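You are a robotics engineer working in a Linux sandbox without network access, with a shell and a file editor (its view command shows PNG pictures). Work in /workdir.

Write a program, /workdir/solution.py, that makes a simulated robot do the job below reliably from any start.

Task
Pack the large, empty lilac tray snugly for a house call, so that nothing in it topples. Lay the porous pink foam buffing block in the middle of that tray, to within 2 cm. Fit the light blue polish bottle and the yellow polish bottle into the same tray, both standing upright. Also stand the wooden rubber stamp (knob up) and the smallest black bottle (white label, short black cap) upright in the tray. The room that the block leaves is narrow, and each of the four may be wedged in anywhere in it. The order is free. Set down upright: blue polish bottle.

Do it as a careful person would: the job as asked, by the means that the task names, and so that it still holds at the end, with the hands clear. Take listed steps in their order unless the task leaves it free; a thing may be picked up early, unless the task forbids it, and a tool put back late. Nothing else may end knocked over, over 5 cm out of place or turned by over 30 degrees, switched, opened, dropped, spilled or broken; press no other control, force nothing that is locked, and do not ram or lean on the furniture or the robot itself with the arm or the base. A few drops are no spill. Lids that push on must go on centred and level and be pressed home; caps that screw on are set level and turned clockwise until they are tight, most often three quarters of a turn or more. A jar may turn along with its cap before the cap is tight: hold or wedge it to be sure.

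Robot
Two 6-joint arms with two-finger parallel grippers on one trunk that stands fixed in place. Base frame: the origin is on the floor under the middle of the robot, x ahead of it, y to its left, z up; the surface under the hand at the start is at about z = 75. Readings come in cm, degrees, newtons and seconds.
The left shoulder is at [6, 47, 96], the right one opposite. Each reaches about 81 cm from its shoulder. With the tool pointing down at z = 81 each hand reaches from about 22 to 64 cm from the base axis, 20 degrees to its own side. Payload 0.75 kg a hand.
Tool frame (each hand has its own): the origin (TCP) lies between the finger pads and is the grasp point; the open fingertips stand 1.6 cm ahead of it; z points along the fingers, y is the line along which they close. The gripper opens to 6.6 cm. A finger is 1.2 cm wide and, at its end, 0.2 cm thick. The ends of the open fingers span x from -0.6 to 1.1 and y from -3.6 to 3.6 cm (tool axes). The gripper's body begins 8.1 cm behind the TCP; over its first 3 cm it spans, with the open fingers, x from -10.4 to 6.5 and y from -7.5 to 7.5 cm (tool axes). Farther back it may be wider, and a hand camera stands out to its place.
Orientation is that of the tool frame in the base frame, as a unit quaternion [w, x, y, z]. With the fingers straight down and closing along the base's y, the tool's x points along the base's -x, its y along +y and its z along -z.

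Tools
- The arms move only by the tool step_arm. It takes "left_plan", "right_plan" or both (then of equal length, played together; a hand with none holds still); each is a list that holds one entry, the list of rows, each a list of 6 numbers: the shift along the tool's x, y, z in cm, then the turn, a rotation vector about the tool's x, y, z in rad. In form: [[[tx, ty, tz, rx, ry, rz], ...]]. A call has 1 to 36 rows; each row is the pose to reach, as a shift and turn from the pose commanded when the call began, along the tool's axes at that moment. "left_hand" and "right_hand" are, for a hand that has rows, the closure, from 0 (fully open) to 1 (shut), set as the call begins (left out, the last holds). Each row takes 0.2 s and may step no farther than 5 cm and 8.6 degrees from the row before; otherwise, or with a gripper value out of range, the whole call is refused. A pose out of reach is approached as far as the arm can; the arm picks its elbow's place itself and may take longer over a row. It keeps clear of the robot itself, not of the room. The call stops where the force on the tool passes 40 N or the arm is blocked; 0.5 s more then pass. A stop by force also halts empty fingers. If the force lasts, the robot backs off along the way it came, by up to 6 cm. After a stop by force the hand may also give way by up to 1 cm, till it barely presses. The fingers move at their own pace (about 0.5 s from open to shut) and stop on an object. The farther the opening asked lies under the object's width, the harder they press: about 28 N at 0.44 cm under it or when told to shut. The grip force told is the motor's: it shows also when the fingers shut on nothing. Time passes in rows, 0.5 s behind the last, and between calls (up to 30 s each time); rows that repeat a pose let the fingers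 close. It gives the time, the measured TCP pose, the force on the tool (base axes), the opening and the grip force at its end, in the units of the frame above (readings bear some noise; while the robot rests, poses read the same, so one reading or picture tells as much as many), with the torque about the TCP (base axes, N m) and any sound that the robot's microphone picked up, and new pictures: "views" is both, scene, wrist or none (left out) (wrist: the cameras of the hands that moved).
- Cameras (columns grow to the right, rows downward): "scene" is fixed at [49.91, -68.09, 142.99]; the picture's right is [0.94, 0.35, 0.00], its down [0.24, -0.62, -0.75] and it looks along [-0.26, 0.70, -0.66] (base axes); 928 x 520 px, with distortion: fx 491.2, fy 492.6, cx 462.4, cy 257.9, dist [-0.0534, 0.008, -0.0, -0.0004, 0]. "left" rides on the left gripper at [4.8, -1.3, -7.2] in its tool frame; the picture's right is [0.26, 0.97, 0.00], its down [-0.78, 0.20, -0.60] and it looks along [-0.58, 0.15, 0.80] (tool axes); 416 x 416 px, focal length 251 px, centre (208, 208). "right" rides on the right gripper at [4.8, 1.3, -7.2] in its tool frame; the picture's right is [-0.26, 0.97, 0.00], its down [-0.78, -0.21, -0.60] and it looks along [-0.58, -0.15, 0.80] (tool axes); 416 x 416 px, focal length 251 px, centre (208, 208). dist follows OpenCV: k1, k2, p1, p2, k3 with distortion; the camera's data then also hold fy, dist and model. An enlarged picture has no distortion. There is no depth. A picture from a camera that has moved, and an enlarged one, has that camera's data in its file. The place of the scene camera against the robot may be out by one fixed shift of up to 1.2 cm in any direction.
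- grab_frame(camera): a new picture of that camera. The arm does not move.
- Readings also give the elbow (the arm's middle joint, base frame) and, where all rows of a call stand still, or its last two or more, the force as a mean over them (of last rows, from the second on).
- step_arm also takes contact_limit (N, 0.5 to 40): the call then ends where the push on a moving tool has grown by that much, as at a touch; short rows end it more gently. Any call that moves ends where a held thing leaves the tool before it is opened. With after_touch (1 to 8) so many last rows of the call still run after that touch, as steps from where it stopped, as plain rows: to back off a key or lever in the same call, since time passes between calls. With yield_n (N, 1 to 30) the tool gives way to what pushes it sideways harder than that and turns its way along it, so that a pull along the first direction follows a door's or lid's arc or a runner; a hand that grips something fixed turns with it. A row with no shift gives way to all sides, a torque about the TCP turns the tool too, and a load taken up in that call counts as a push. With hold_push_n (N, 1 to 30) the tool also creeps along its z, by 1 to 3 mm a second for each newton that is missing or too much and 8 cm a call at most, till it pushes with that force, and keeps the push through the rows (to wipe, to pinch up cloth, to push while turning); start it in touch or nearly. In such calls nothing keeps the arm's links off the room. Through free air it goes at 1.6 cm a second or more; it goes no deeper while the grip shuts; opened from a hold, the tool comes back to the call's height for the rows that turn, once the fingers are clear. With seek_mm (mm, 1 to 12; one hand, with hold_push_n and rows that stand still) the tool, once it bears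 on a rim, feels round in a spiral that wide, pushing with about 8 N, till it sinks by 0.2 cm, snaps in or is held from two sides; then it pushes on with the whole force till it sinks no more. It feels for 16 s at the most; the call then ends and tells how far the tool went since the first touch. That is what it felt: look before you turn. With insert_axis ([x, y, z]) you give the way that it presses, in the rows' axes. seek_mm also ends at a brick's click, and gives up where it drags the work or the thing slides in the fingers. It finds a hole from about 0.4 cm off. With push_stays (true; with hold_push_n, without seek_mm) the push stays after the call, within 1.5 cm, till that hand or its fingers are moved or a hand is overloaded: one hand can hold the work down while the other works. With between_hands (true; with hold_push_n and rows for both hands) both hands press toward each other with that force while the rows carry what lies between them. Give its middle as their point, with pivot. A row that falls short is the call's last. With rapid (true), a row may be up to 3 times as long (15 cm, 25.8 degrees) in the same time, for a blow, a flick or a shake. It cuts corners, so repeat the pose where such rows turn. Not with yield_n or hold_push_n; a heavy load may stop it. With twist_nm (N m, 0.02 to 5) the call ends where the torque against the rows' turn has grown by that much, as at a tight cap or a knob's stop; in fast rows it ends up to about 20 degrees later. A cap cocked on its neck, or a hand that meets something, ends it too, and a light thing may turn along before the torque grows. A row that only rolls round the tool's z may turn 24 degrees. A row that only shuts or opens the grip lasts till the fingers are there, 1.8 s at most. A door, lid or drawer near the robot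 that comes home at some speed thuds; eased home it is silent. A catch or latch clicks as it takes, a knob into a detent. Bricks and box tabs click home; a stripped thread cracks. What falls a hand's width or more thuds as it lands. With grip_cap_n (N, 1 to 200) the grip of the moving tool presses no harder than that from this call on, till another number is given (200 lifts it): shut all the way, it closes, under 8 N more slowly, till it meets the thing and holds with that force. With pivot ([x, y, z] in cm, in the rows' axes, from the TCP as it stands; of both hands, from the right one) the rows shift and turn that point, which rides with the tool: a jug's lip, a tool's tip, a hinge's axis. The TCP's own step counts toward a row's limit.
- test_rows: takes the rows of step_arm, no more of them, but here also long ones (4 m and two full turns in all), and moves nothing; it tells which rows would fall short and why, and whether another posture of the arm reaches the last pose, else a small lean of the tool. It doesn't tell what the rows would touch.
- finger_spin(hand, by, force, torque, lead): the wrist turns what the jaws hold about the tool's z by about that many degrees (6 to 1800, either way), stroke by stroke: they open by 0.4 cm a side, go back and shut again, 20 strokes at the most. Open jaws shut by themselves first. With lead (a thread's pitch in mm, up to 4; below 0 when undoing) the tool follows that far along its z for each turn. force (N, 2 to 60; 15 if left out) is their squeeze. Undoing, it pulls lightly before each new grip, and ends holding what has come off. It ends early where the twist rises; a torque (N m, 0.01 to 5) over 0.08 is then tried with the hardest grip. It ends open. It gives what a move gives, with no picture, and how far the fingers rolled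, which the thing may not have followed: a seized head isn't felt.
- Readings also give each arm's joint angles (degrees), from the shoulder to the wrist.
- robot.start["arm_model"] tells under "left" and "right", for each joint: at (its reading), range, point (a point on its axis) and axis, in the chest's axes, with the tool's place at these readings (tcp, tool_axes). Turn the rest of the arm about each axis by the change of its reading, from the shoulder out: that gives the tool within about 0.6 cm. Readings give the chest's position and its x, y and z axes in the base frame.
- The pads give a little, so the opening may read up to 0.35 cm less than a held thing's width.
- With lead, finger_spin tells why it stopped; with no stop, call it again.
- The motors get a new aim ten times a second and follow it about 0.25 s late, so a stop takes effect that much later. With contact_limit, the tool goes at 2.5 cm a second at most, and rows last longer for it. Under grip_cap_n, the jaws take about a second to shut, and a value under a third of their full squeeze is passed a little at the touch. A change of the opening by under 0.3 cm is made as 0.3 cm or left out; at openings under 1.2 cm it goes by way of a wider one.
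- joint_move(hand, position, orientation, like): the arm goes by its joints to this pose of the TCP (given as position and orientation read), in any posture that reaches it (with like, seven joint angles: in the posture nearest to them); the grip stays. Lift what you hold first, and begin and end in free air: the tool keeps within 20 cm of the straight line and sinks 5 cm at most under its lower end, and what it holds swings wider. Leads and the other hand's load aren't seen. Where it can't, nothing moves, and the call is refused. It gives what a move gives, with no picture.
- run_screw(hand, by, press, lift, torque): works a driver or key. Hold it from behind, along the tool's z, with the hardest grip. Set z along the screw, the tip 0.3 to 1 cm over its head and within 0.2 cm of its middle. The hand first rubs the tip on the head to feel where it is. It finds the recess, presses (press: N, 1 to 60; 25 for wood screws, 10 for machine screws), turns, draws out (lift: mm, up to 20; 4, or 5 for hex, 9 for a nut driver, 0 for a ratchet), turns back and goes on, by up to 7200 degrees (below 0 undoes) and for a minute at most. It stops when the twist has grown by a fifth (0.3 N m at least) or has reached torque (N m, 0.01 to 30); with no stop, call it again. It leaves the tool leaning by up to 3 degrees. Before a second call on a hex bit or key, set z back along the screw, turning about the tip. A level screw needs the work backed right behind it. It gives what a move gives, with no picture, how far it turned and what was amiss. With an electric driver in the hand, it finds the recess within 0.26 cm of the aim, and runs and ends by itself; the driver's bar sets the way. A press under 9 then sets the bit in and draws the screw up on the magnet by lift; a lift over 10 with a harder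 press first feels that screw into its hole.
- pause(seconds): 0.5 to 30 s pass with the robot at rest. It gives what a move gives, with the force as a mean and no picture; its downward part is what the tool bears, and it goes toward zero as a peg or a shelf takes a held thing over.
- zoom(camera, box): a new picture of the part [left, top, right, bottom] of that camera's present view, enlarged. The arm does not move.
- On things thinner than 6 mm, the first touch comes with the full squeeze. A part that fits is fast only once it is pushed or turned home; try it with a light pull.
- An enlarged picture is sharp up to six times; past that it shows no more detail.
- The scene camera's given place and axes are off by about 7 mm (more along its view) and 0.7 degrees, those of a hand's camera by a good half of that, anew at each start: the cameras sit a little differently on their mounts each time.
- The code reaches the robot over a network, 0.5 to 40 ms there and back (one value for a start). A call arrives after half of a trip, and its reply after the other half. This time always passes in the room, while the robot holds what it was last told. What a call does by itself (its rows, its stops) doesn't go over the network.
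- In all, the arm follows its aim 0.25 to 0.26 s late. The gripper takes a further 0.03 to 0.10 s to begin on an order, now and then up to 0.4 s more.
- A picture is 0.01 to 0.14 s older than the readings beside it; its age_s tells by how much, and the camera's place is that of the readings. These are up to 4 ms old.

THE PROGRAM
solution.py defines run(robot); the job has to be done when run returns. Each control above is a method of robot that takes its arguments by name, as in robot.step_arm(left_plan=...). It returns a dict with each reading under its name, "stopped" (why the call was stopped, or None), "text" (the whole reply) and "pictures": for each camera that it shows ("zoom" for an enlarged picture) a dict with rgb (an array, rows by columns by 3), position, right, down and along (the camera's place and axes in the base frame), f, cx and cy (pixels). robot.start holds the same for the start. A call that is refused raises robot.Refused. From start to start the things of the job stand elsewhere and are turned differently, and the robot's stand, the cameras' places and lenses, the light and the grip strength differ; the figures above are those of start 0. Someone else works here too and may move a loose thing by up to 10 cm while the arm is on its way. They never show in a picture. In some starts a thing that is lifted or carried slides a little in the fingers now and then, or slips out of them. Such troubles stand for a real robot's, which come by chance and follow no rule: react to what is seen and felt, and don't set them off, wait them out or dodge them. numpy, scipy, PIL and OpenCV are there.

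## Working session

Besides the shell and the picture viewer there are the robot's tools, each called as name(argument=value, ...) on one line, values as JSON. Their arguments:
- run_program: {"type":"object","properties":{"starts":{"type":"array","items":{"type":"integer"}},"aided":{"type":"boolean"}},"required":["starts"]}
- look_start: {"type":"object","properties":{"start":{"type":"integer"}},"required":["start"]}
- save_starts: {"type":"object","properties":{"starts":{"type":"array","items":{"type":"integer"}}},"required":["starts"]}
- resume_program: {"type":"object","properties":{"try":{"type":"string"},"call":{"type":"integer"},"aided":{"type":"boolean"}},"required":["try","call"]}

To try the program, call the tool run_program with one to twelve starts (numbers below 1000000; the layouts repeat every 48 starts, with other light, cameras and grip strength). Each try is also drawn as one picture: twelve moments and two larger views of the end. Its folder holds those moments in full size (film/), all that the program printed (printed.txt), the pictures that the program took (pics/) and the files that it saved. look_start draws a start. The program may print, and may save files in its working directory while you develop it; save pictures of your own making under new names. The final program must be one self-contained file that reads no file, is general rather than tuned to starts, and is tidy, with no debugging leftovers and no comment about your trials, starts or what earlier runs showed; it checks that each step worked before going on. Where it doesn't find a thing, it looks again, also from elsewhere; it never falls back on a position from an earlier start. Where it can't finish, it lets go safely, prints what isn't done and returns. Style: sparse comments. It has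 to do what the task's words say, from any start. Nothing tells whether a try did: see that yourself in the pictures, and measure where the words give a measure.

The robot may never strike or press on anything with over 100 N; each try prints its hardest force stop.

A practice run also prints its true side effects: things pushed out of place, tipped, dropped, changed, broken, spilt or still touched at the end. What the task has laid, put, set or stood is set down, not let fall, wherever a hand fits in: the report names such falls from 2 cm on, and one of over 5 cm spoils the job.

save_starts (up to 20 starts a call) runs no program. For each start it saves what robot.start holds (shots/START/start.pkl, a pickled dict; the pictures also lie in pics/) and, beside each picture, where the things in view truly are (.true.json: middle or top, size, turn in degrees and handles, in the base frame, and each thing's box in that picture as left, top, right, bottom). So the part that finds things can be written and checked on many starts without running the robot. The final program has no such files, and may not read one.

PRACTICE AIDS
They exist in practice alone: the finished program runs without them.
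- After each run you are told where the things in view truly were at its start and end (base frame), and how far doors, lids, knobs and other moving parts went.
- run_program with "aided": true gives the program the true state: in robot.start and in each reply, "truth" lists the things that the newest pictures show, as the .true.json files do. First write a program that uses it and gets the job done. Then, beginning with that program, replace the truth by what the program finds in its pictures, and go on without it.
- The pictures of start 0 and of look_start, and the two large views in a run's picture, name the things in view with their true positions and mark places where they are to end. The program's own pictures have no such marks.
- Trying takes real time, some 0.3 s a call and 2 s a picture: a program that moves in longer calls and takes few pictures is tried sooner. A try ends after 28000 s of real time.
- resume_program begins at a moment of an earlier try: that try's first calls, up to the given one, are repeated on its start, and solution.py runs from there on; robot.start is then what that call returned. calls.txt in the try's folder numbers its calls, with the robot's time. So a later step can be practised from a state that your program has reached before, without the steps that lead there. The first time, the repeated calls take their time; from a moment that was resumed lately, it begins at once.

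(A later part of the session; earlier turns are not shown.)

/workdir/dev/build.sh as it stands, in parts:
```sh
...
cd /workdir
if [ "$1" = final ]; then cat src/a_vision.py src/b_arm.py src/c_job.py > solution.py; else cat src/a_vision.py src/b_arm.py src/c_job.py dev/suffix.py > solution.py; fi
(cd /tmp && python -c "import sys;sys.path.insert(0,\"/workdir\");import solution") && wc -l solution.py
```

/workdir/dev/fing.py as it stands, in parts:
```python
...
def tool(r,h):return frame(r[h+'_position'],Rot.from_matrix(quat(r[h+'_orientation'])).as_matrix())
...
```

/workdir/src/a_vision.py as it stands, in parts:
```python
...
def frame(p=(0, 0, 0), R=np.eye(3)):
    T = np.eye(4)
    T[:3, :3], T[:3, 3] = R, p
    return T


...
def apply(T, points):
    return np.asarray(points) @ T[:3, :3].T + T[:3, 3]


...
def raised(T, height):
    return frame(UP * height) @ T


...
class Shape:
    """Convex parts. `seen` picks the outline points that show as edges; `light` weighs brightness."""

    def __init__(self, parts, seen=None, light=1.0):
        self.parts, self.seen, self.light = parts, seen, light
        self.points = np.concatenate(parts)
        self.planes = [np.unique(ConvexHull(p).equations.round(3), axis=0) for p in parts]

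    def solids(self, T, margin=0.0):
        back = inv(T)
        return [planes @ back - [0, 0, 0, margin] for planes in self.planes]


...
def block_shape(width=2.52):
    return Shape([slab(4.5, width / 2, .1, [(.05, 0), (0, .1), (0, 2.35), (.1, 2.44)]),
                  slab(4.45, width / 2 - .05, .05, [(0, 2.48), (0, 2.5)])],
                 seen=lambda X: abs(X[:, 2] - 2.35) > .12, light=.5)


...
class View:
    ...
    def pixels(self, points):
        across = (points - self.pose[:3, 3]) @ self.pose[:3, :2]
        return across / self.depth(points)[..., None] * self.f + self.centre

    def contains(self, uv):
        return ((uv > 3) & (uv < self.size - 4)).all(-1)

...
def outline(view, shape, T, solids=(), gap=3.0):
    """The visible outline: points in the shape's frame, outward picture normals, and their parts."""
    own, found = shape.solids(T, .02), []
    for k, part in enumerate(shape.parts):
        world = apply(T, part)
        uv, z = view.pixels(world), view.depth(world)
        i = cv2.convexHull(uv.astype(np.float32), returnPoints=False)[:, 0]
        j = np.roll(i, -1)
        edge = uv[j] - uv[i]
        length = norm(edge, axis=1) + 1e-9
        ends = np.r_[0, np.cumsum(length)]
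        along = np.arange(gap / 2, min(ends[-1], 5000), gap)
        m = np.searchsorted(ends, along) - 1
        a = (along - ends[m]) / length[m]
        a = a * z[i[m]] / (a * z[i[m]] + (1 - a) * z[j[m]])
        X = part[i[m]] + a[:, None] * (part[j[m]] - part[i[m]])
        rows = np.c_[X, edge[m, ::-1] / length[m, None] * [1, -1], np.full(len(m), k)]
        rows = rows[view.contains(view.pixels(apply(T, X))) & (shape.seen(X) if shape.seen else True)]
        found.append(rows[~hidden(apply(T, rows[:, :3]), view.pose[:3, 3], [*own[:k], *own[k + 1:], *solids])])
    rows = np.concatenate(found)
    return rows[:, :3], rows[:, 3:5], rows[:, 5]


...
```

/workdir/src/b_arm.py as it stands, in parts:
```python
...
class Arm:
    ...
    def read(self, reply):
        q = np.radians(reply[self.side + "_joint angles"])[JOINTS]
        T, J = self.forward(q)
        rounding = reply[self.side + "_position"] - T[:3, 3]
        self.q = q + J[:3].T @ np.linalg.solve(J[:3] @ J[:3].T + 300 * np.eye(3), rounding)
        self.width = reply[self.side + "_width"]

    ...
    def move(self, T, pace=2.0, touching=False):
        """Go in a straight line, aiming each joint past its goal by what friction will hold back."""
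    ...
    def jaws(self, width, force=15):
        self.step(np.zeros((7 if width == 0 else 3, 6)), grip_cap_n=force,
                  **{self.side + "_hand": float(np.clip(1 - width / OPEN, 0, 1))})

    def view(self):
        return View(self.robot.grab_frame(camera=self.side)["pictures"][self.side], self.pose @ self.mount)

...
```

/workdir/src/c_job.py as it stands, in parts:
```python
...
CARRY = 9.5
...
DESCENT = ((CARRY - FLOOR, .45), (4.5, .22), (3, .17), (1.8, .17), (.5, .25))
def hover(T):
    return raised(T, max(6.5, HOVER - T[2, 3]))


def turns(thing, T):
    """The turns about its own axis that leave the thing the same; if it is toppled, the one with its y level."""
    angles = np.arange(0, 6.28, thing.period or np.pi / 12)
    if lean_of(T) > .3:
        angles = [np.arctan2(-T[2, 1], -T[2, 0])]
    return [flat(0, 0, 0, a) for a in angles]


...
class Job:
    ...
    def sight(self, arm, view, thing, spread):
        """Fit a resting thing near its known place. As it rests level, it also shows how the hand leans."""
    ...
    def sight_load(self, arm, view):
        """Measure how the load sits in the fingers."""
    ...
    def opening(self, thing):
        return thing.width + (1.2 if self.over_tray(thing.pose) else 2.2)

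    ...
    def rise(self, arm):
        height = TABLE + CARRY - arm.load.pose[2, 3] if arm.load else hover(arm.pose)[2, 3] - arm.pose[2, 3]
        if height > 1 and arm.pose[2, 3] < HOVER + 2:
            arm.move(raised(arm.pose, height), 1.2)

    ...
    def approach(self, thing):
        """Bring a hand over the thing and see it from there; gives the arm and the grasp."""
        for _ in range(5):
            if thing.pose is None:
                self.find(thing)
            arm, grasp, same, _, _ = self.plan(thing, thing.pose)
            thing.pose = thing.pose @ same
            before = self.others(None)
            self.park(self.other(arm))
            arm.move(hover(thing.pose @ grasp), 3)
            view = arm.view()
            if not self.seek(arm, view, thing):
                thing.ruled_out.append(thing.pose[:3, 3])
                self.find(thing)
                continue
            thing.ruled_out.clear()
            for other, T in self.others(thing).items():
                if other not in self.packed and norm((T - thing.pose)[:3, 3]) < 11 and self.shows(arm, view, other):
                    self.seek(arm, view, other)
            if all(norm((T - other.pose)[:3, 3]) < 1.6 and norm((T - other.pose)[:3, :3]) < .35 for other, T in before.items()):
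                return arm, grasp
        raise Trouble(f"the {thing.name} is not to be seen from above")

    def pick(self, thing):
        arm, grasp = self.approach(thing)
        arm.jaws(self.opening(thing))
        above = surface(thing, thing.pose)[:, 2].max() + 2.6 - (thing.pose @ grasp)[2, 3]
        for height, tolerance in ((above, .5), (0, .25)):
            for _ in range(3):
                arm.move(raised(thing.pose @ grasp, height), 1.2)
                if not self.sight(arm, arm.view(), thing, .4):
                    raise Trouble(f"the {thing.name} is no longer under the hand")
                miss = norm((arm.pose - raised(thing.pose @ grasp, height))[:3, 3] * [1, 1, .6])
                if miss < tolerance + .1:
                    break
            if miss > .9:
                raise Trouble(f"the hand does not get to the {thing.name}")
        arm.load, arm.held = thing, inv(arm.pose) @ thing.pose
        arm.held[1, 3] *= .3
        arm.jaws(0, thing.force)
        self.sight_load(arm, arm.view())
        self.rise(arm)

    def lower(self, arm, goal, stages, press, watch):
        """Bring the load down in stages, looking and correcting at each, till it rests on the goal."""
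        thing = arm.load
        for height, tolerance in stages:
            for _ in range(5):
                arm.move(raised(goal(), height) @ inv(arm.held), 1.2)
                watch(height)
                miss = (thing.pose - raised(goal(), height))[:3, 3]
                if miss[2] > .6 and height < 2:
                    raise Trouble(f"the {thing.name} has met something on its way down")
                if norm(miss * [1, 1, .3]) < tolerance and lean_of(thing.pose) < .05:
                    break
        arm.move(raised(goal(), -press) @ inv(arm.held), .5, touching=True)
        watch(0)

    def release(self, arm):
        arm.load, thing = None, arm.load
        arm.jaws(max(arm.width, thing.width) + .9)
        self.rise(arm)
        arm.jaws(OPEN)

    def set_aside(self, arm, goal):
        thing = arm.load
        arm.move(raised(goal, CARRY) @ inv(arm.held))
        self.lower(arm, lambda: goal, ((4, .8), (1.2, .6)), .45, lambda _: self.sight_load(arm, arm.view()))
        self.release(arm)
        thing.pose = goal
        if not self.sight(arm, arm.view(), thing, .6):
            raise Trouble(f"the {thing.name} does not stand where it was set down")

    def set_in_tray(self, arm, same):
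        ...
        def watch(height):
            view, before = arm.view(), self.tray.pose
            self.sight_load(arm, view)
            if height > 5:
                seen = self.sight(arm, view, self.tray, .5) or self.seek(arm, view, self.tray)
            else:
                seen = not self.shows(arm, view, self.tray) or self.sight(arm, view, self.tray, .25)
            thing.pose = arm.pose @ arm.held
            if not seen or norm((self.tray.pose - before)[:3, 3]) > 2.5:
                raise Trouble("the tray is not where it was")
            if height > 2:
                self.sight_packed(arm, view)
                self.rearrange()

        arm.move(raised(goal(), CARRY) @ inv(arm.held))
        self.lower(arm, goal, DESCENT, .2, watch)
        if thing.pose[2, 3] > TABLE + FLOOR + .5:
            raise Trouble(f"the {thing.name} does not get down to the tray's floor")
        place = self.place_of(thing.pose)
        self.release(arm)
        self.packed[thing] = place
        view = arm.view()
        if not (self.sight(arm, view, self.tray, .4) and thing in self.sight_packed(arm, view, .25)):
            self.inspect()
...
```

View /tmp/a.png

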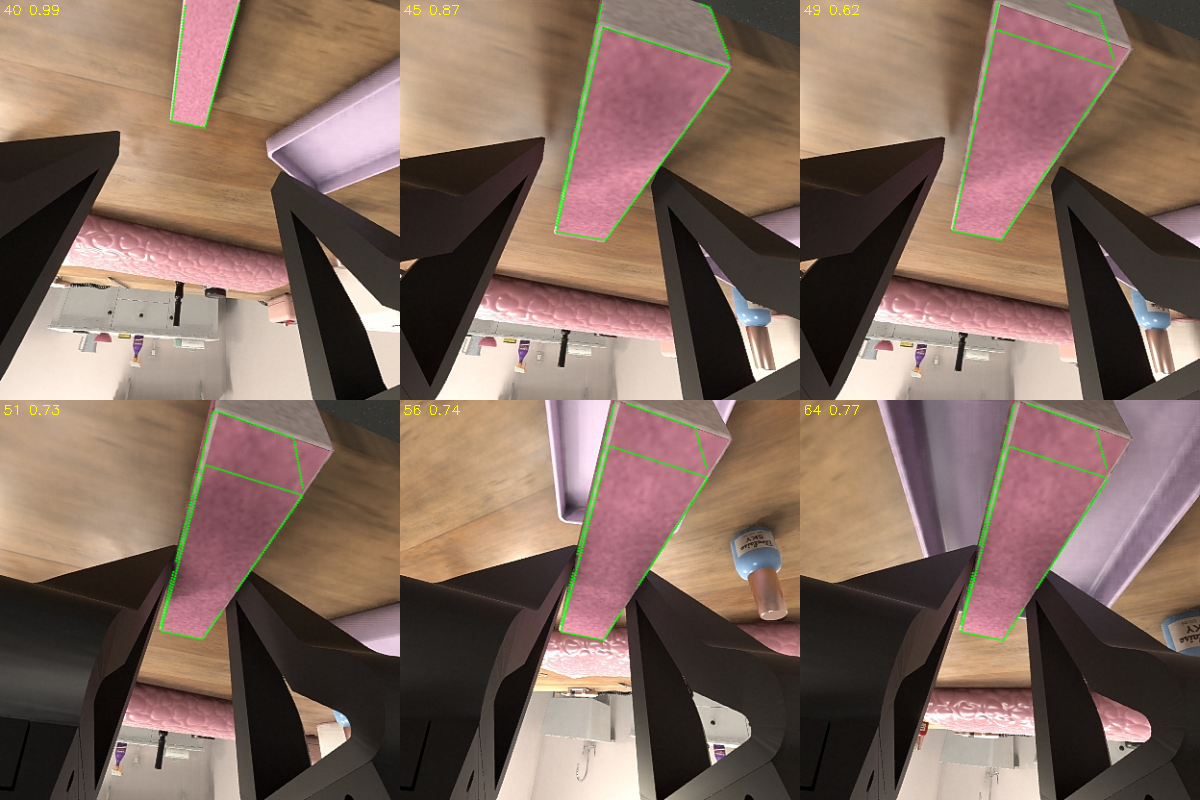

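```bash
cd /workdir && cat > dev/sub.py <<'E'
A,B,C,D='src/a_vision.py','src/b_arm.py','src/c_job.py','dev/suffix.py'
def sub(path,old,new):
    s=open(path).read();assert s.count(old)>=1,(path,old);open(path,'w').write(s.replace(old,new,1))
E
python - <<'E'
exec(open('dev/sub.py').read())
sub(A,"seen=lambda X: abs(X[:, 2] - 2.35) > .12, light=.5)","seen=lambda X: (abs(X[:, 2] - 2.35) > .12) * np.where(abs(X[:, 0]) > 4.35, 3, 1), light=.5)")
sub(A,"""        rows = rows[view.contains(view.pixels(apply(T, X))) & (shape.seen(X) if shape.seen else True)]
""","""        rows = rows.repeat(view.contains(view.pixels(apply(T, X))) * (shape.seen(X) if shape.seen else 1), axis=0)
""")
sub(A,"`seen` picks the outline points that show as edges; `light` weighs brightness.","`seen` tells how much each outline point counts as an edge; `light` weighs brightness.")
sub(C,'''def turns(thing, T):''','''def backed(T):
    """The tool drawn back along its own axis to the hover height, so that it still looks at the same place."""
    return T @ frame((0, 0, min(hover(T)[2, 3] - T[2, 3], 10) / min(T[2, 2], -.85)))


def turns(thing, T):''')
sub(C,"""    return T @ frame((0, 0, min(hover(T)[2, 3] - T[2, 3], 10) / min(T[2, 2], -.85)))
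""","""    return frame(-np.clip(T[:3, 2] * [1, 1, 0] * 1.1 * (hover(T) - T)[2, 3], -6, 6)) @ hover(T)
""")
sub(C,"arm.move(hover(thing.pose @ grasp), 3)","arm.move(backed(thing.pose @ grasp), 3)")
sub(C,"""        arm.jaws(self.opening(thing))
""","""        arm.jaws(self.opening(thing))
        arm.move(hover(thing.pose @ grasp))
""")
sub(C,"""        thing = arm.load

        def goal():""","""        thing, first = arm.load, self.tray.pose

        def goal():""")
sub(C,"""            view, before = arm.view(), self.tray.pose
            self.sight_load(arm, view)
            if height > 5:
                seen""","""            view = arm.view()
            self.sight_load(arm, view)
            if height == CARRY:
                seen""")
sub(C,"norm((self.tray.pose - before)[:3, 3]) > 2.5","norm((self.tray.pose - first)[:3, 3]) > 3")
sub(C,"""        arm.move(raised(goal(), CARRY) @ inv(arm.held))
        self.lower(arm, goal, DESCENT""","""        tool = raised(goal(), CARRY) @ inv(arm.held)
        arm.move(frame(tool[:3, 2] * [-CARRY, -CARRY, 0]) @ tool)
        watch(CARRY)
        self.lower(arm, goal, DESCENT""")
sub(C,"""        thing.pose = goal
        if not self.sight(arm, arm.view(), thing, .6):""","""        thing.pose = goal
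        if not self.sight(arm, arm.view(), thing, .6):""")
sub(C,"""        arm.jaws(max(arm.width, thing.width) + .9)
        self.rise(arm)
""","""        arm.jaws(max(arm.width, thing.width) + .9)
        grasp = arm.pose
        self.rise(arm)
        arm.move(backed(grasp))
""")
E
python dev/refit.py
```

```text
011_start3 40 old 0.99  2.52:0.98 [-0.39 -0.04  0.45]
011_start3 45 old 0.83  2.52:0.83 [-1.15 -0.18  0.27]
011_start3 49 old 0.83  2.52:0.76 [-0.79 -0.06 -0.04]
011_start3 51 old 0.75  2.1:0.55 [ 0.06 -0.01 -0.25] 2.2:0.56 [ 0.02  0.04 -0.09] 2.3:0.62 [-0.01  0.1   0.05] 2.4:0.62 [-0.05  0.15  0.2 ] 2.5:0.60 [-0.04  0.07  0.19]
011_start3 56 old 0.77  2.1:0.57 [ 0.05 -0.02 -0.26] 2.2:0.59 [ 0.05  0.03 -0.23] 2.3:0.62 [ 0.01  0.09 -0.03] 2.4:0.63 [-0.01  0.03  0.07] 2.5:0.60 [-0.02  0.08  0.1 ]
011_start3 64 old 0.79  2.1:0.55 [-0.04 -0.01  0.23] 2.2:0.61 [ 0.05  0.03 -0.24] 2.3:0.65 [ 0.02  0.08 -0.08] 2.4:0.64 [-0.01  0.14  0.08] 2.5:0.80 [0.75 0.21 0.31]
011_start1 21 old 0.88  2.52:0.92 [-0.87 -0.16  0.49]
011_start1 23 old 0.82  2.1:0.61 [0.73 0.27 0.01] 2.2:0.55 [-0.03  0.15  0.09] 2.3:0.82 [ 0.71 -0.04 -0.3 ] 2.4:0.68 [0.74 0.13 0.09] 2.5:0.63 [-0.04  0.05  0.13]
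011_start1 25 old 0.82  2.1:0.59 [0.74 0.29 0.13] 2.2:0.62 [-0.01 -0.11 -0.4 ] 2.3:0.69 [ 0.72  0.06 -0.16] 2.4:0.67 [0.74 0.15 0.14] 2.5:0.74 [0.75 0.09 0.32]
011_start1 28 old 0.75  2.1:0.62 [0.75 0.3  0.12] 2.2:0.55 [ 0.02 -0.09 -0.35] 2.3:0.84 [ 0.7  -0.04 -0.59] 2.4:0.81 [0.75 0.04 0.06] 2.5:0.79 [0.75 0.1  0.12]
011_start1 30 old 0.81  2.1:0.62 [ 0.75 -0.09  0.5 ] 2.2:0.59 [ 0.01 -0.1  -0.37] 2.3:0.69 [ 0.7   0.06 -0.21] 2.4:0.80 [0.71 0.03 0.02] 2.5:0.77 [0.72 0.08 0.07]
011_start1 32 old 0.81  2.1:0.60 [0.73 0.3  0.2 ] 2.2:0.87 [ 0.69 -0.07 -0.54] 2.3:0.67 [ 0.72  0.1  -0.01] 2.4:0.80 [0.72 0.03 0.02] 2.5:0.78 [0.73 0.09 0.25]
011_start2 23 old 0.75  2.52:0.70 [-0.04 -0.02  0.06]
011_start2 25 old 0.73  2.1:0.70 [ 0.12  0.01 -0.27] 2.2:0.71 [-0.    0.06 -0.05] 2.3:0.71 [-0.01  0.   -0.04] 2.4:0.65 [-0.12  0.06  0.16] 2.5:0.63 [-0.23  0.12  0.35]
011_start2 27 old 0.88  2.1:0.78 [-0.01 -0.02 -0.37] 2.2:0.88 [ 0.   -0.05 -0.19] 2.3:0.83 [ 0.02 -0.01 -0.08] 2.4:0.79 [0.05 0.05 0.23] 2.5:0.74 [0.1  0.1  0.55]
011_start2 30 old 0.83  2.1:0.75 [ 0.03 -0.02 -0.36] 2.2:0.85 [ 0.05 -0.06 -0.18] 2.3:0.80 [ 0.04 -0.02 -0.14] 2.4:0.77 [0.1  0.05 0.26] 2.5:0.73 [0.14 0.1  0.58]
011_start2 35 old 0.88  2.1:0.80 [ 0.01 -0.03 -0.36] 2.2:0.90 [ 0.03 -0.05 -0.13] 2.3:0.83 [ 0.04  0.   -0.02] 2.4:0.78 [0.08 0.06 0.28] 2.5:0.73 [ 0.03 -0.15 -0.12]
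```

View /tmp/a.png

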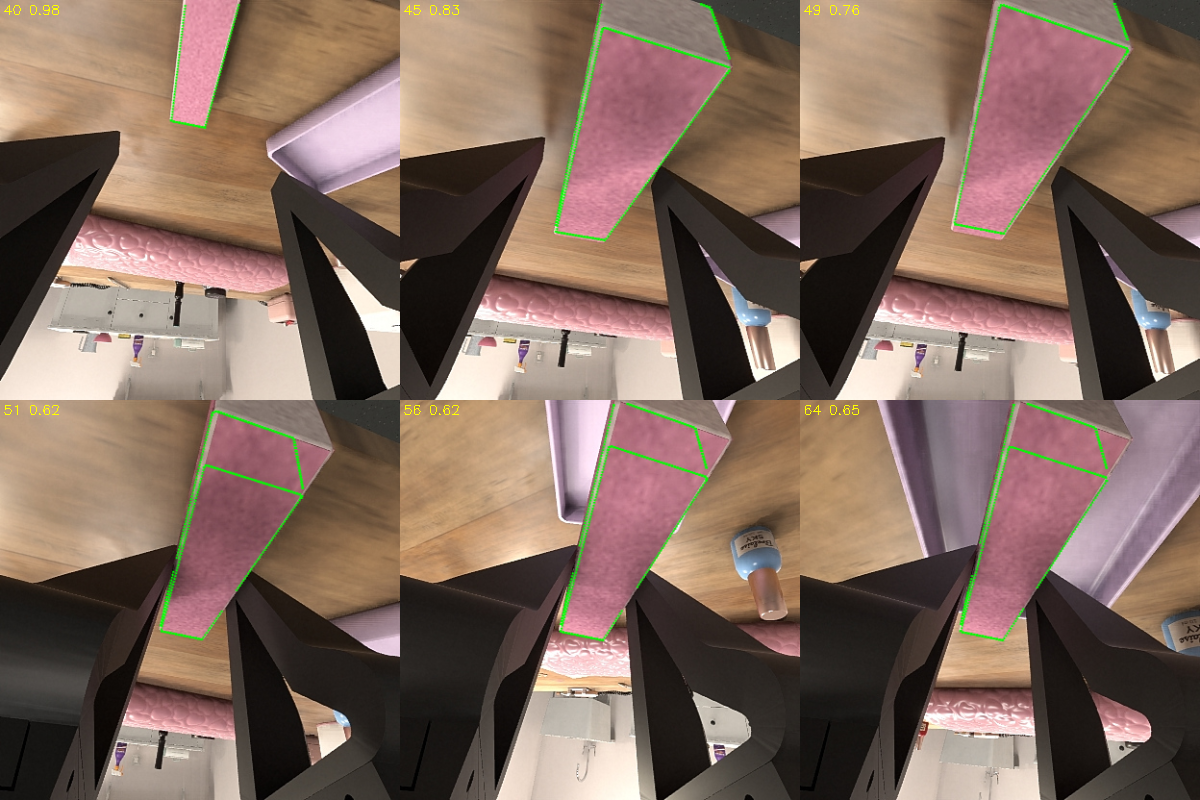

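```bash
cd /workdir && wc -l src/*.py && cat src/a_vision.py
```

```text
  410 src/a_vision.py
  160 src/b_arm.py
  598 src/c_job.py
 1168 total
"""Pack the lilac tray: the block in the middle, three bottles and the stamp upright beside it.

Things are found by fitting their outlines to the pictures. Every grip and every set-down is
steered by the hand camera, which sees fingers, load and tray at once. Units: cm and rad.
"""
from contextlib import suppress
from copy import copy

import cv2
import numpy as np
from numpy.linalg import inv, norm
from scipy.optimize import minimize
from scipy.spatial import ConvexHull
from scipy.spatial.transform import Rotation

TABLE = 75.0
WORK_X, WORK_Y = (16, 52), (-50, 44)
FLOOR = 0.4
INNER = np.array([5.2, 4.2])
UP = np.array([0.0, 0.0, 1.0])


class Trouble(Exception):
    """A step did not work out."""


# ---------------------------------------------------------------- poses

def turn(vector):
    return cv2.Rodrigues(np.asarray(vector, float))[0]


def turn_of(R):
    return Rotation.from_matrix(R).as_rotvec()


def frame(p=(0, 0, 0), R=np.eye(3)):
    T = np.eye(4)
    T[:3, :3], T[:3, 3] = R, p
    return T


def flat(x, y, z, yaw=0.0):
    return frame((x, y, z), turn(UP * yaw))


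def apply(T, points):
    return np.asarray(points) @ T[:3, :3].T + T[:3, 3]


def about(pivot, R):
    return frame(pivot - R @ pivot, R)


def raised(T, height):
    return frame(UP * height) @ T


def yaw_of(T):
    return np.arctan2(T[1, 0], T[0, 0])


def lean_of(T):
    return np.arccos(np.clip(T[2, 2], -1, 1))


def wrap(angle, period=2 * np.pi):
    return (angle + period / 2) % period - period / 2


def righting(axis):
    """The shortest turn that points the axis up."""
    normal = np.cross(axis, UP)
    return turn(normal / (norm(normal) + 1e-12) * np.arctan2(norm(normal), axis[2]))


# ---------------------------------------------------------------- shapes

def lathe(profile):
    a = np.arange(32) * np.pi / 16
    return np.concatenate([np.c_[r * np.cos(a), r * np.sin(a), np.full(32, z)] for r, z in profile])


def slab(hx, hy, corner, levels):
    return np.array([[sx * (hx - corner + (corner - inset) * np.cos(a)),
                      sy * (hy - corner + (corner - inset) * np.sin(a)), z]
                     for inset, z in levels for sx in (1, -1) for sy in (1, -1)
                     for a in np.linspace(0, np.pi / 2, 4)])


def box(xs, ys, zs):
    return np.array([[x, y, z] for x in xs for y in ys for z in zs], float)


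class Shape:
    """Convex parts. `seen` tells how much each outline point counts as an edge; `light` weighs brightness."""

    def __init__(self, parts, seen=None, light=1.0):
        self.parts, self.seen, self.light = parts, seen, light
        self.points = np.concatenate(parts)
        self.planes = [np.unique(ConvexHull(p).equations.round(3), axis=0) for p in parts]

    def solids(self, T, margin=0.0):
        back = inv(T)
        return [planes @ back - [0, 0, 0, margin] for planes in self.planes]


def mirrored(parts, width):
    return [(np.array(p, float) + [0, width / 2, 0]) * [1, side, 1] for p in parts for side in (1, -1)]


def finger_tips(width):
    tip = np.r_[box((.75, -.24), (.01, .19), (1.6,)),
                [[1.4, .49, -3.5], [-2.02, .49, -3.5], [1.78, 2.42, -3.5], [-1.5, 2.42, -3.5]]]
    return Shape(mirrored([tip], width), seen=lambda X: X[:, 2] > -2)


def fingers(width):
    blade = np.r_[box((.75, -.25), (0, .2), (1.6,)),
                  [[1.8, .7, -6.5], [-3.1, .7, -6.5], [2.4, 3.8, -6.5], [-2.2, 3.8, -6.5]]]
    return Shape(mirrored([blade, box((-2, 2.4), (.6, 7), (-3.5, -8))], width))


def block_shape(width=2.52):
    return Shape([slab(4.5, width / 2, .1, [(.05, 0), (0, .1), (0, 2.35), (.1, 2.44)]),
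                  slab(4.45, width / 2 - .05, .05, [(0, 2.48), (0, 2.5)])],
                 seen=lambda X: (abs(X[:, 2] - 2.35) > .12) * np.where(abs(X[:, 0]) > 4.35, 3, 1), light=.5)


PALM = [box((-10.4, 6.5), (-7.5, 7.5), (-8.1, -11)), box((3, 7.6), (-3.6, 3.6), (-5.8, -10.5))]
TRAY = Shape([slab(5.5, 4.5, .6, [(.13, 0), (0, .4), (0, 1.76), (.04, 1.8)])], light=.3)
WALLS = Shape([box((5.2 * s, 5.5 * s), (-4.5, 4.5), (0, 1.8)) for s in (1, -1)]
              + [box((-5.5, 5.5), (4.2 * s, 4.5 * s), (0, 1.8)) for s in (1, -1)])
POLISH = Shape([lathe([(1.17, 0), (1.48, .25), (1.5, 2.6), (1.4, 3.1), (1.13, 3.5), (.85, 3.75)]),
                lathe([(.9, 3.84), (.77, 7.1), (.72, 7.2)])])
PRIMER = Shape([lathe([(.82, 0), (1, .2), (.98, 3.3), (.93, 3.7), (.6, 3.95)]),
                lathe([(.81, 4.05), (.7, 6.7), (.65, 6.8)])], seen=lambda X: abs(X[:, 2] - 4) > .1)
STAMP = Shape([slab(1.14, 1.14, .2, [(.1, .36), (0, .48), (0, 1.47), (.1, 1.59)]),
               lathe([(.7, 1.59), (.54, 3.2)]),
               lathe([(.54, 3.2), (1, 4.6), (1.18, 5.2), (1.16, 5.7), (1.07, 6.1), (.78, 6.4), (.24, 6.6)])],
              seen=lambda X: abs(X[:, 2] - 3.2) > .05)


class Thing:
    """Footprint: a rectangle of these half sizes, grown by the radius. The origin is the middle of the foot.

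    Colour: log red/green, log blue/green and log green of one part, each less the table's, and their spreads.
    """

    def __init__(self, name, shape, colour, spread, part=0, half=(0, 0), radius=0.0, period=None,
                 grip=0.0, width=0.0, force=0.0):
        self.name, self.shape, self.part = name, shape, part
        self.colour, self.spread = np.float32(colour), np.float32(spread)
        self.half, self.radius, self.period = np.array(half, float), radius, period
        self.grip, self.width, self.force = grip, width, force
        self.height = shape.points[:, 2].max()
        self.pose, self.attempts, self.ruled_out = None, 0, []

    @property
    def toppled(self):
        return lean_of(self.pose) > .3


def make_things():
    polish = dict(radius=1.5, grip=5.9, width=1.8, force=18)
    return (Thing("tray", TRAY, (-.12, .4, .35), (.07, .12, .4), half=(5.5, 4.5), period=np.pi),
            Thing("buffing block", block_shape(), (.16, .37, .05), (.09, .12, .45), half=(4.5, 1.25), period=np.pi,
                  part=1, grip=2.4, width=2.5, force=7),
            Thing("blue bottle", POLISH, (-.39, .43, .05), (.14, .16, .45), **polish),
            Thing("yellow bottle", POLISH, (-.09, -.34, .2), (.09, .14, .45), **polish),
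            Thing("stamp", STAMP, (-.02, -.06, .05), (.07, .1, .45), part=2, half=(1.18, 1.18), period=np.pi / 2,
                  grip=5.2, width=2.3, force=15),
            Thing("black bottle", PRIMER, (-.08, .13, -1.3), (.15, .18, .35), part=1, radius=1.0,
                  grip=5.9, width=1.6, force=18))


# ---------------------------------------------------------------- pictures

def camera_pose(picture):
    axes = np.array([picture["right"], picture["down"], picture["along"]], float).T
    return frame(picture["position"], Rotation.from_matrix(axes).as_matrix())


class View:
    """A pinhole picture with the camera's pose."""

    def __init__(self, picture, pose=None):
        self.rgb, self.f = np.ascontiguousarray(picture["rgb"]), picture["f"]
        self.centre = np.array([picture["cx"], picture["cy"]]) - .5
        self.size = np.array(self.rgb.shape[1::-1])
        self.pose = camera_pose(picture) if pose is None else pose
        if "dist" in picture:
            K = np.array([[self.f, 0, self.centre[0]], [0, self.f, self.centre[1]], [0, 0, 1]])
            lens = K.copy()
            lens[1, 1] = picture.get("fy", self.f)
            self.rgb = cv2.undistort(self.rgb, lens, np.array(picture["dist"], float), None, K)
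        self.soft = cv2.GaussianBlur(self.rgb.astype(np.float32), (0, 0), .7)
        self.lab = cv2.cvtColor(self.soft / 255, cv2.COLOR_RGB2Lab)
        self._slopes, self._tint = {}, None

    def depth(self, points):
        return np.maximum((points - self.pose[:3, 3]) @ self.pose[:3, 2], .3)

    def pixels(self, points):
        across = (points - self.pose[:3, 3]) @ self.pose[:3, :2]
        return across / self.depth(points)[..., None] * self.f + self.centre

    def contains(self, uv):
        return ((uv > 3) & (uv < self.size - 4)).all(-1)

    def on_level(self, uv, z):
        ray = self.pose[:3, :3] @ np.r_[(uv - self.centre) / self.f, 1]
        return self.pose[:3, 3] + ray * (z - self.pose[2, 3]) / min(ray[2], -.05)

    def slopes(self, light):
        """Edge strength across each of eight directions, from 0 to 1."""
        if light not in self._slopes:
            lab = cv2.GaussianBlur(self.lab, (0, 0), 1.0) * np.float32([light, 1, 1])
            gx, gy = cv2.Sobel(lab, -1, 1, 0) / 8, cv2.Sobel(lab, -1, 0, 1) / 8
            g = np.array([norm(gx * np.cos(a) + gy * np.sin(a), axis=2) for a in np.arange(8) * np.pi / 8], np.float32)
            self._slopes[light] = g / (g + 1.5)
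        return self._slopes[light]

    def tint(self):
        """Colours measured against the table's, which takes out the light and the camera's cast."""
        if self._tint is None:
            r, g, b = np.log(self.soft + 8).transpose(2, 0, 1)
            tint = np.dstack([r - g, b - g, g])
            uv = self.pixels(grid(WORK_X, WORK_Y, .7, TABLE))
            seen = lookup(tint, uv[self.contains(uv)])
            wood = seen[(seen[:, 0] > .08) & (seen[:, 1] < -.08)]
            self._tint = tint - np.median(wood if len(wood) > 20 else tint.reshape(-1, 3), 0)
        return self._tint

    def likeness(self, colour, spread):
        return np.exp(-.5 * (((self.tint() - colour) / spread) ** 2).sum(2) / 1.5)


def grid(xs, ys, step, z):
    return np.array([[x, y, z] for x in np.arange(xs[0], xs[1] + .01, step) for y in np.arange(ys[0], ys[1] + .01, step)])


def lookup(image, uv):
    uv = np.clip(uv.round().astype(int), 0, np.array(image.shape[1::-1]) - 1)
    return image[uv[..., 1], uv[..., 0]]


def hidden(points, eye, solids):
    """Which points have one of the convex solids between them and the eye."""
    out = np.zeros(len(points), bool)
    for planes in solids:
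        start, rate = points @ planes[:, :3].T + planes[:, 3], (eye - points) @ planes[:, :3].T
        t = -start / np.where(abs(rate) < 1e-9, 1e-9, rate)
        out |= np.where(rate <= -1e-9, t, 0).max(1, initial=0) < np.where(rate > -1e-9, t, 1).min(1, initial=1)
    return out


def outline(view, shape, T, solids=(), gap=3.0):
    """The visible outline: points in the shape's frame, outward picture normals, and their parts."""
    own, found = shape.solids(T, .02), []
    for k, part in enumerate(shape.parts):
        world = apply(T, part)
        uv, z = view.pixels(world), view.depth(world)
        i = cv2.convexHull(uv.astype(np.float32), returnPoints=False)[:, 0]
        j = np.roll(i, -1)
        edge = uv[j] - uv[i]
        length = norm(edge, axis=1) + 1e-9
        ends = np.r_[0, np.cumsum(length)]
        along = np.arange(gap / 2, min(ends[-1], 5000), gap)
        m = np.searchsorted(ends, along) - 1
        a = (along - ends[m]) / length[m]
        a = a * z[i[m]] / (a * z[i[m]] + (1 - a) * z[j[m]])
        X = part[i[m]] + a[:, None] * (part[j[m]] - part[i[m]])
        rows = np.c_[X, edge[m, ::-1] / length[m, None] * [1, -1], np.full(len(m), k)]
        rows = rows.repeat(view.contains(view.pixels(apply(T, X))) * (shape.seen(X) if shape.seen else 1), axis=0)
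        found.append(rows[~hidden(apply(T, rows[:, :3]), view.pose[:3, 3], [*own[:k], *own[k + 1:], *solids])])
    rows = np.concatenate(found)
    return rows[:, :3], rows[:, 3:5], rows[:, 5]


def edges(view, uv, normals, reach, light):
    """Offset and strength of the likeliest edge along each normal."""
    t = np.arange(-reach - 1.5, reach + 1.6, .5)
    lines = uv[:, None] + t[None, :, None] * normals[:, None]
    side = normals[:, None, ::-1] * [1, -1]
    profile = sum(cv2.remap(view.lab, (lines + k * side).astype(np.float32), None, cv2.INTER_LINEAR,
                            borderMode=cv2.BORDER_REPLICATE) for k in (-1, 0, 1)) / 3 * [light, 1, 1]
    g, t = norm(profile[:, 4:] - profile[:, :-4], axis=2), t[2:-2]
    peak = (g[:, 1:-1] >= g[:, :-2]) & (g[:, 1:-1] > g[:, 2:])
    k = (peak * np.sqrt(g[:, 1:-1]) * np.exp(-.5 * (t[1:-1] / reach) ** 2)).argmax(1) + 1
    a, b, c = (g[np.arange(len(k)), k + d] for d in (-1, 0, 1))
    return t[k] + .25 * (a - c) / np.minimum(a - 2 * b + c, -1e-6) * peak.any(1), b * peak.any(1)


def refine(view, shape, T, guess, sigma, pivot, solids=(), reaches=(6, 5, 4, 3, 2, 2)):
    """Pull the outline onto the edges. Sigma: how far the guess may shift, and turn about the pivot.

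    Gives the pose and the share of the outline that lies on an edge.
    """
    weight, anchor = np.asarray(sigma, float) ** -2, apply(inv(guess), pivot)
    for reach in reaches:
        X, normals, _ = outline(view, shape, T, solids)
        if len(X) < 10:
            return T, 0.0
        P, centre = apply(T, X), apply(T, anchor)
        uv = view.pixels(P)
        offset, strength = edges(view, uv, normals, reach, shape.light)
        pull = (normals @ view.pose[:3, :2].T * view.f
                - ((uv - view.centre) * normals).sum(1)[:, None] * view.pose[:3, 2]) / view.depth(P)[:, None]
        J = np.c_[pull, np.cross(P - centre, pull)]
        moved, step = np.r_[centre - pivot, turn_of(T[:3, :3] @ guess[:3, :3].T)], np.zeros(6)
        for _ in range(4):
            w = strength / (strength + 4) / (1 + ((offset - J @ step) / (.3 * reach)) ** 2) ** 2
            step = np.linalg.solve(J.T @ (J * w[:, None]) + np.diag(weight), J.T @ (w * offset) - moved * weight)
        T = frame(step[:3]) @ about(centre, turn(step[3:])) @ T
    match = np.exp(-.5 * ((offset - J @ step) / .8) ** 2) * np.clip((strength - 1) / 3, 0, 1)
    return T, float(match.mean())


def edge_scores(view, uv, normals, light, radius):
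    """How well the outline lies on edges, for each shift in the picture within the radius."""
    steps = np.arange(-radius, radius + 1, max(1.5, radius / 25))
    shifts = np.stack(np.meshgrid(steps, steps), -1).reshape(-1, 1, 2)
    bins = (np.arctan2(normals[:, 1], normals[:, 0]) / np.pi * 8).round().astype(int) % 8
    at = np.clip((uv + shifts).round().astype(int), 0, view.size - 1)
    return shifts, (view.slopes(light)[bins, at[..., 1], at[..., 0]] * view.contains(at)).mean(1)


def fit(view, shape, guess, sigma, solids=(), pivot=None, tries=10, enough=.85):
    """Refine from several beginnings around the guess; gives the best pose and its match."""
    sigma, pivot = np.asarray(sigma, float), guess[:3, 3] if pivot is None else pivot
    rng, best, best_score = np.random.default_rng(0), (guess, 0.0), -np.inf
    full = len(outline(view, shape, guess, solids)[0])
    for k in range(tries if full >= 10 else 0):
        d = rng.normal(size=6) * sigma * [.5, .5, 1, .7, .7, 1] * (k > 1)
        T = frame(d[:3]) @ about(pivot, turn(d[3:])) @ guess
        X, normals, _ = outline(view, shape, T, solids, gap=5)
        if k and len(X) > 5:
            P = apply(T, X)
            scale = view.depth(P).mean() / view.f
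            shifts, scores = edge_scores(view, view.pixels(P), normals, shape.light, 2.5 * sigma[0] / scale)
            T = frame(view.pose[:3, :2] @ shifts[scores.argmax(), 0] * scale) @ T
        T, match = refine(view, shape, T, guess, sigma, pivot, solids,
                          (12, 9, 7, 5, 4, 3, 2, 2) if k % 3 == 2 else (6, 5, 4, 3, 2, 2))
        moved = np.r_[apply(T @ inv(guess), pivot) - pivot, turn_of(T[:3, :3] @ guess[:3, :3].T)] / sigma
        score = match * min(1, len(outline(view, shape, T, solids)[0]) / (.7 * full)) - .003 * moved @ moved
        if score > best_score:
            best, best_score = (T, match), score
        if best_score > enough:
            break
    return best


def colour_points(view, thing, T, solids=()):
    """Picture points just inside and just outside the thing's coloured part."""
    X, normals, part = outline(view, thing.shape, T, solids, gap=4)
    uv, normals = view.pixels(apply(T, X[part == thing.part])), normals[part == thing.part]
    depth = .45 * view.f / view.depth(T[:3, 3])
    return uv - depth * normals, uv + depth * normals


def colour_match(view, thing, T, solids=()):
    inside = colour_points(view, thing, T, solids)[0]
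    return float(lookup(view.likeness(thing.colour, thing.spread), inside).mean()) if len(inside) else 0.0


def attitudes(thing, lying):
    """Ways the thing can rest on a level surface at the origin."""
    if lying:
        rest = frame(UP * max(thing.radius, thing.half[0]), turn([0, np.pi / 2, 0])) @ frame(-UP * thing.height / 2)
        return [flat(0, 0, 0, a) @ rest for a in np.arange(24) * np.pi / 12]
    count = 1 if thing.period is None else 4 if thing.period < 2 else 18
    return [flat(0, 0, 0, k * (thing.period or 0) / count) for k in range(count)]


def detect(view, thing, places, lying=False, solids=(), taken=(), slack=.01, tile=5.0):
    """Search the tiles around the places for the thing; gives its pose and a score."""
    like = view.likeness(thing.colour, thing.spread)
    wooden = thing.shape is STAMP
    proposals = []
    for place in places:
        middle = place + UP * (1 if lying else thing.height / 2)
        centre, scale = view.pixels(middle), view.f / view.depth(middle)
        near = lookup(like, centre + grid((-5, 5), (-5, 5), .5, 0)[:, :2] * scale)
        if not view.contains(centre) or (near > .5).sum() < 3:
            continue
        found = []
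        for attitude in attitudes(thing, lying):
            T = frame(place) @ attitude
            X, normals, _ = outline(view, thing.shape, T, gap=max(2, scale / 2.5))
            inside, outside = colour_points(view, thing, T)
            if len(X) < 10 or len(inside) < 4:
                continue
            shifts, scores = edge_scores(view, view.pixels(apply(T, X)), normals, thing.shape.light, .65 * tile * scale)
            scores += .5 * lookup(like, inside[::2] + shifts).mean(1)
            if not wooden:
                scores -= .5 * lookup(like, outside[::2] + shifts).mean(1)
            shift = view.on_level(centre + shifts[scores.argmax(), 0], middle[2]) - middle
            found.append((scores.max(), frame(shift) @ T))
        proposals += sorted(found, key=lambda f: -f[0])[:2]
    best = (None, 0.0)
    proposals = [p for p in proposals if all(norm(p[1][:2, 3] - t[:2]) > 1.8 for t in taken)]
    for _, T in sorted(proposals, key=lambda p: -p[0])[:10]:
        T, match = refine(view, thing.shape, T, T, [1, 1, 20 * slack, slack, slack, .3], T[:3, 3], solids,
                          (4, 3, 3, 2, 2))
        shown = len(outline(view, thing.shape, T, solids)[0]) / max(1, len(outline(view, thing.shape, T)[0]))
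        score = match * min(1, shown / .6) * min(1, colour_match(view, thing, T, solids) / .4)
        if score > best[1]:
            best = (T, score)
    return best
```

```bash
cd /workdir && cat src/b_arm.py
```

```text
# ---------------------------------------------------------------- arms

JOINTS = [0, 1, 3, 4, 5, 6]
OPEN = 6.6
FRICTION = np.radians([.12, 1.13, .47, .15, .22, .2])


def pointing(heading, tilt=0.0):
    """The tool pointing down, then tilted toward the heading; its camera trails."""
    return turn(UP * heading) @ turn([0, np.pi - tilt, 0])


def twist(T):
    return np.r_[T[:3, 3], turn_of(T[:3, :3])]


class Arm:
    """Moves to true tool poses: allows for joint friction and for the error of the readings."""

    def __init__(self, robot, side):
        self.robot, self.side = robot, side
        model = robot.start["arm_model"][side]
        chest = frame(robot.start["chest position"], np.array(robot.start["chest axes"]).T)
        self.zero, self.limits = np.radians(model["at"])[JOINTS], np.radians(model["range"])[JOINTS].T
        self.points = apply(chest, model["point"])[JOINTS]
        self.axes = np.array([chest[:3, :3] @ model["axis"][j] / norm(model["axis"][j]) for j in JOINTS])
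        self.home = chest @ frame(model["tcp"], Rotation.from_matrix(np.transpose(model["tool_axes"])).as_matrix())
        self.shoulder, self.wrist = self.points[1], apply(inv(self.home), self.points[4])
        self.rest = frame(self.shoulder * [1, .85, 1] + [22, 0, 8], pointing(0))
        self.skew, self.shift, self.doubt = np.eye(3), np.zeros(3), .06
        self.friction, self.sag = FRICTION, np.zeros(6)
        self.load = self.held = None
        self.read(robot.start)
        self.aim = self.q
        self.mount = inv(self.pose) @ camera_pose(robot.start["pictures"][side])

    def forward(self, q):
        """Tool pose as read, and its Jacobian."""
        T, axes, points = np.eye(4), [], []
        for axis, point, angle in zip(self.axes, self.points, q - self.zero):
            axes.append(T[:3, :3] @ axis)
            points.append(apply(T, point))
            T = T @ about(point, turn(axis * angle))
        T = T @ self.home
        return T, np.r_[np.cross(axes, T[:3, 3] - points).T, np.transpose(axes)]

    def true(self, q):
        T = self.forward(q)[0]
        return frame(T[:3, 3] + self.shift, self.skew @ T[:3, :3])

    @property
    def pose(self):
        return self.true(self.q)

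    def correct(self, T):
        """Take it that the tool is truly at T."""
        read = self.forward(self.q)[0]
        self.skew, self.shift = T[:3, :3] @ read[:3, :3].T, T[:3, 3] - read[:3, 3]

    def bearing(self, T):
        """Distance and direction of the wrist from the shoulder, and the tool's heading against that."""
        out = apply(T, self.wrist) - self.shoulder
        direction = np.arctan2(out[1], out[0])
        return norm(out), direction, wrap(np.arctan2(-T[0, 1], T[1, 1]) - direction)

    def solve(self, T, q=None):
        """Joint angles for a tool pose, or None."""
        T = frame(T[:3, 3] - self.shift, self.skew.T @ T[:3, :3])
        if q is None:
            swing, roll = np.subtract(self.bearing(T)[1:], self.bearing(self.home)[1:])
            q = self.zero + self.axes[:, 2] * [swing, 0, 0, 0, 0, roll]
        for _ in range(25):
            F, J = self.forward(q)
            error = np.r_[T[:3, 3] - F[:3, 3], turn_of(T[:3, :3] @ F[:3, :3].T)]
            if abs(error).max() < 1e-3:
                return q if (q > self.limits[0] + .03).all() and (q < self.limits[1] - .03).all() else None
            step = np.linalg.lstsq(J, error, rcond=None)[0]
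            q = q + step / max(1, abs(step).max() / .4)
        return None

    def strain(self, T):
        """A cost for working near the ends of the arm's range."""
        reach, _, roll = self.bearing(frame(T[:3, 3] - self.shift, self.skew.T @ T[:3, :3]))
        return (max(0, reach - 51) / 3.5) ** 2 + 100 * max(0, reach - 58.3) + .1 * roll ** 2 + 30 * max(0, abs(roll) - 2.6)

    def read(self, reply):
        q = np.radians(reply[self.side + "_joint angles"])[JOINTS]
        T, J = self.forward(q)
        rounding = reply[self.side + "_position"] - T[:3, 3]
        self.q = q + J[:3].T @ np.linalg.solve(J[:3] @ J[:3].T + 300 * np.eye(3), rounding)
        self.width = reply[self.side + "_width"]

    def step(self, rows, **options):
        try:
            reply = self.robot.step_arm(**{self.side + "_plan": [np.array(rows).tolist()]}, **options)
        except self.robot.Refused as refusal:
            raise Trouble(f"a move of the {self.side} arm was refused: {refusal}")
        self.read(reply)
        if self.load:
            self.load.pose = self.pose @ self.held
        if reply["stopped"]:
            self.aim = self.q
            raise Trouble(f"the {self.side} arm was stopped: {reply['stopped']}")

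    def move(self, T, pace=2.0, touching=False):
        """Go in a straight line, aiming each joint past its goal by what friction will hold back."""
        goal, begin, q, lag = self.solve(T), self.pose, self.q, self.aim - self.sag - self.q
        if goal is None:
            raise Trouble(f"the {self.side} arm cannot reach {T[:3, 3].round()}")
        travel, before = goal - q, lag
        count = int(max(norm(T[:3, 3] - begin[:3, 3]) / pace, abs(travel).max() / .08)) + 2
        aims = [self.aim]
        for u in (1 - np.cos(np.pi * np.arange(1, count + 1) / count)) / 2:
            blend = self.q + u * travel
            ahead = self.solve(frame(begin[:3, 3] + u * (T - begin)[:3, 3], self.true(blend)[:3, :3]), blend)
            ahead = blend if ahead is None else ahead
            rate = (ahead - q) * count if count > 2 else travel
            way = np.sign(rate) * (abs(rate) > .001)
            q, lag = ahead, np.where(way, way * self.friction, lag)
            aim = q + lag + self.sag
            jump = twist(inv(self.forward(aims[-1])[0]) @ self.forward(aim)[0])
            aims += list(np.linspace(aims[-1], aim, int(max(norm(jump[:3]) / 4.5, norm(jump[3:]) / .135)) + 2)[1:])
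        for k in range(1, len(aims), 30):
            back, part = inv(self.forward(self.aim)[0]), aims[k:k + 30]
            self.aim = part[-1]
            self.step([twist(back @ self.forward(a)[0]) for a in part + part[-1:]])
        if not touching:
            miss, short = (goal - self.q) * abs(way), abs(travel).max() < .25
            turned_back = short * (way * before < -.5 * self.friction) * (abs(travel) > .012)
            self.friction = np.clip(self.friction + .15 * way * miss * turned_back, .6 * FRICTION, 1.6 * FRICTION)
            self.sag = np.clip(self.sag + miss * (.6 if short else 1), -.06, .06)

    def jaws(self, width, force=15):
        self.step(np.zeros((7 if width == 0 else 3, 6)), grip_cap_n=force,
                  **{self.side + "_hand": float(np.clip(1 - width / OPEN, 0, 1))})

    def view(self):
        return View(self.robot.grab_frame(camera=self.side)["pictures"][self.side], self.pose @ self.mount)

    def calibrate(self):
        """Find how the camera sits against the fingers, from two openings."""
        for width, spread in ((OPEN, .4), (3.0, .2)):
            self.jaws(width)
            view = self.view()
            view.pose = self.mount
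            T, match = fit(view, finger_tips(self.width), np.eye(4), [spread] * 3 + [.005] * 3, tries=30, enough=.9)
            if match > .6:
                self.mount = inv(T) @ self.mount
        self.jaws(OPEN)

    def sees(self, T, points, solids):
        """Which points the camera would see with the tool at T."""
        camera = T @ self.mount
        local = apply(inv(camera), points)
        return (abs(local[:, :2]).max(1) < .8 * local[:, 2]) & ~hidden(points, camera[:3, 3], solids)

    def solids(self):
        return fingers(self.width).solids(self.pose, .05)
```

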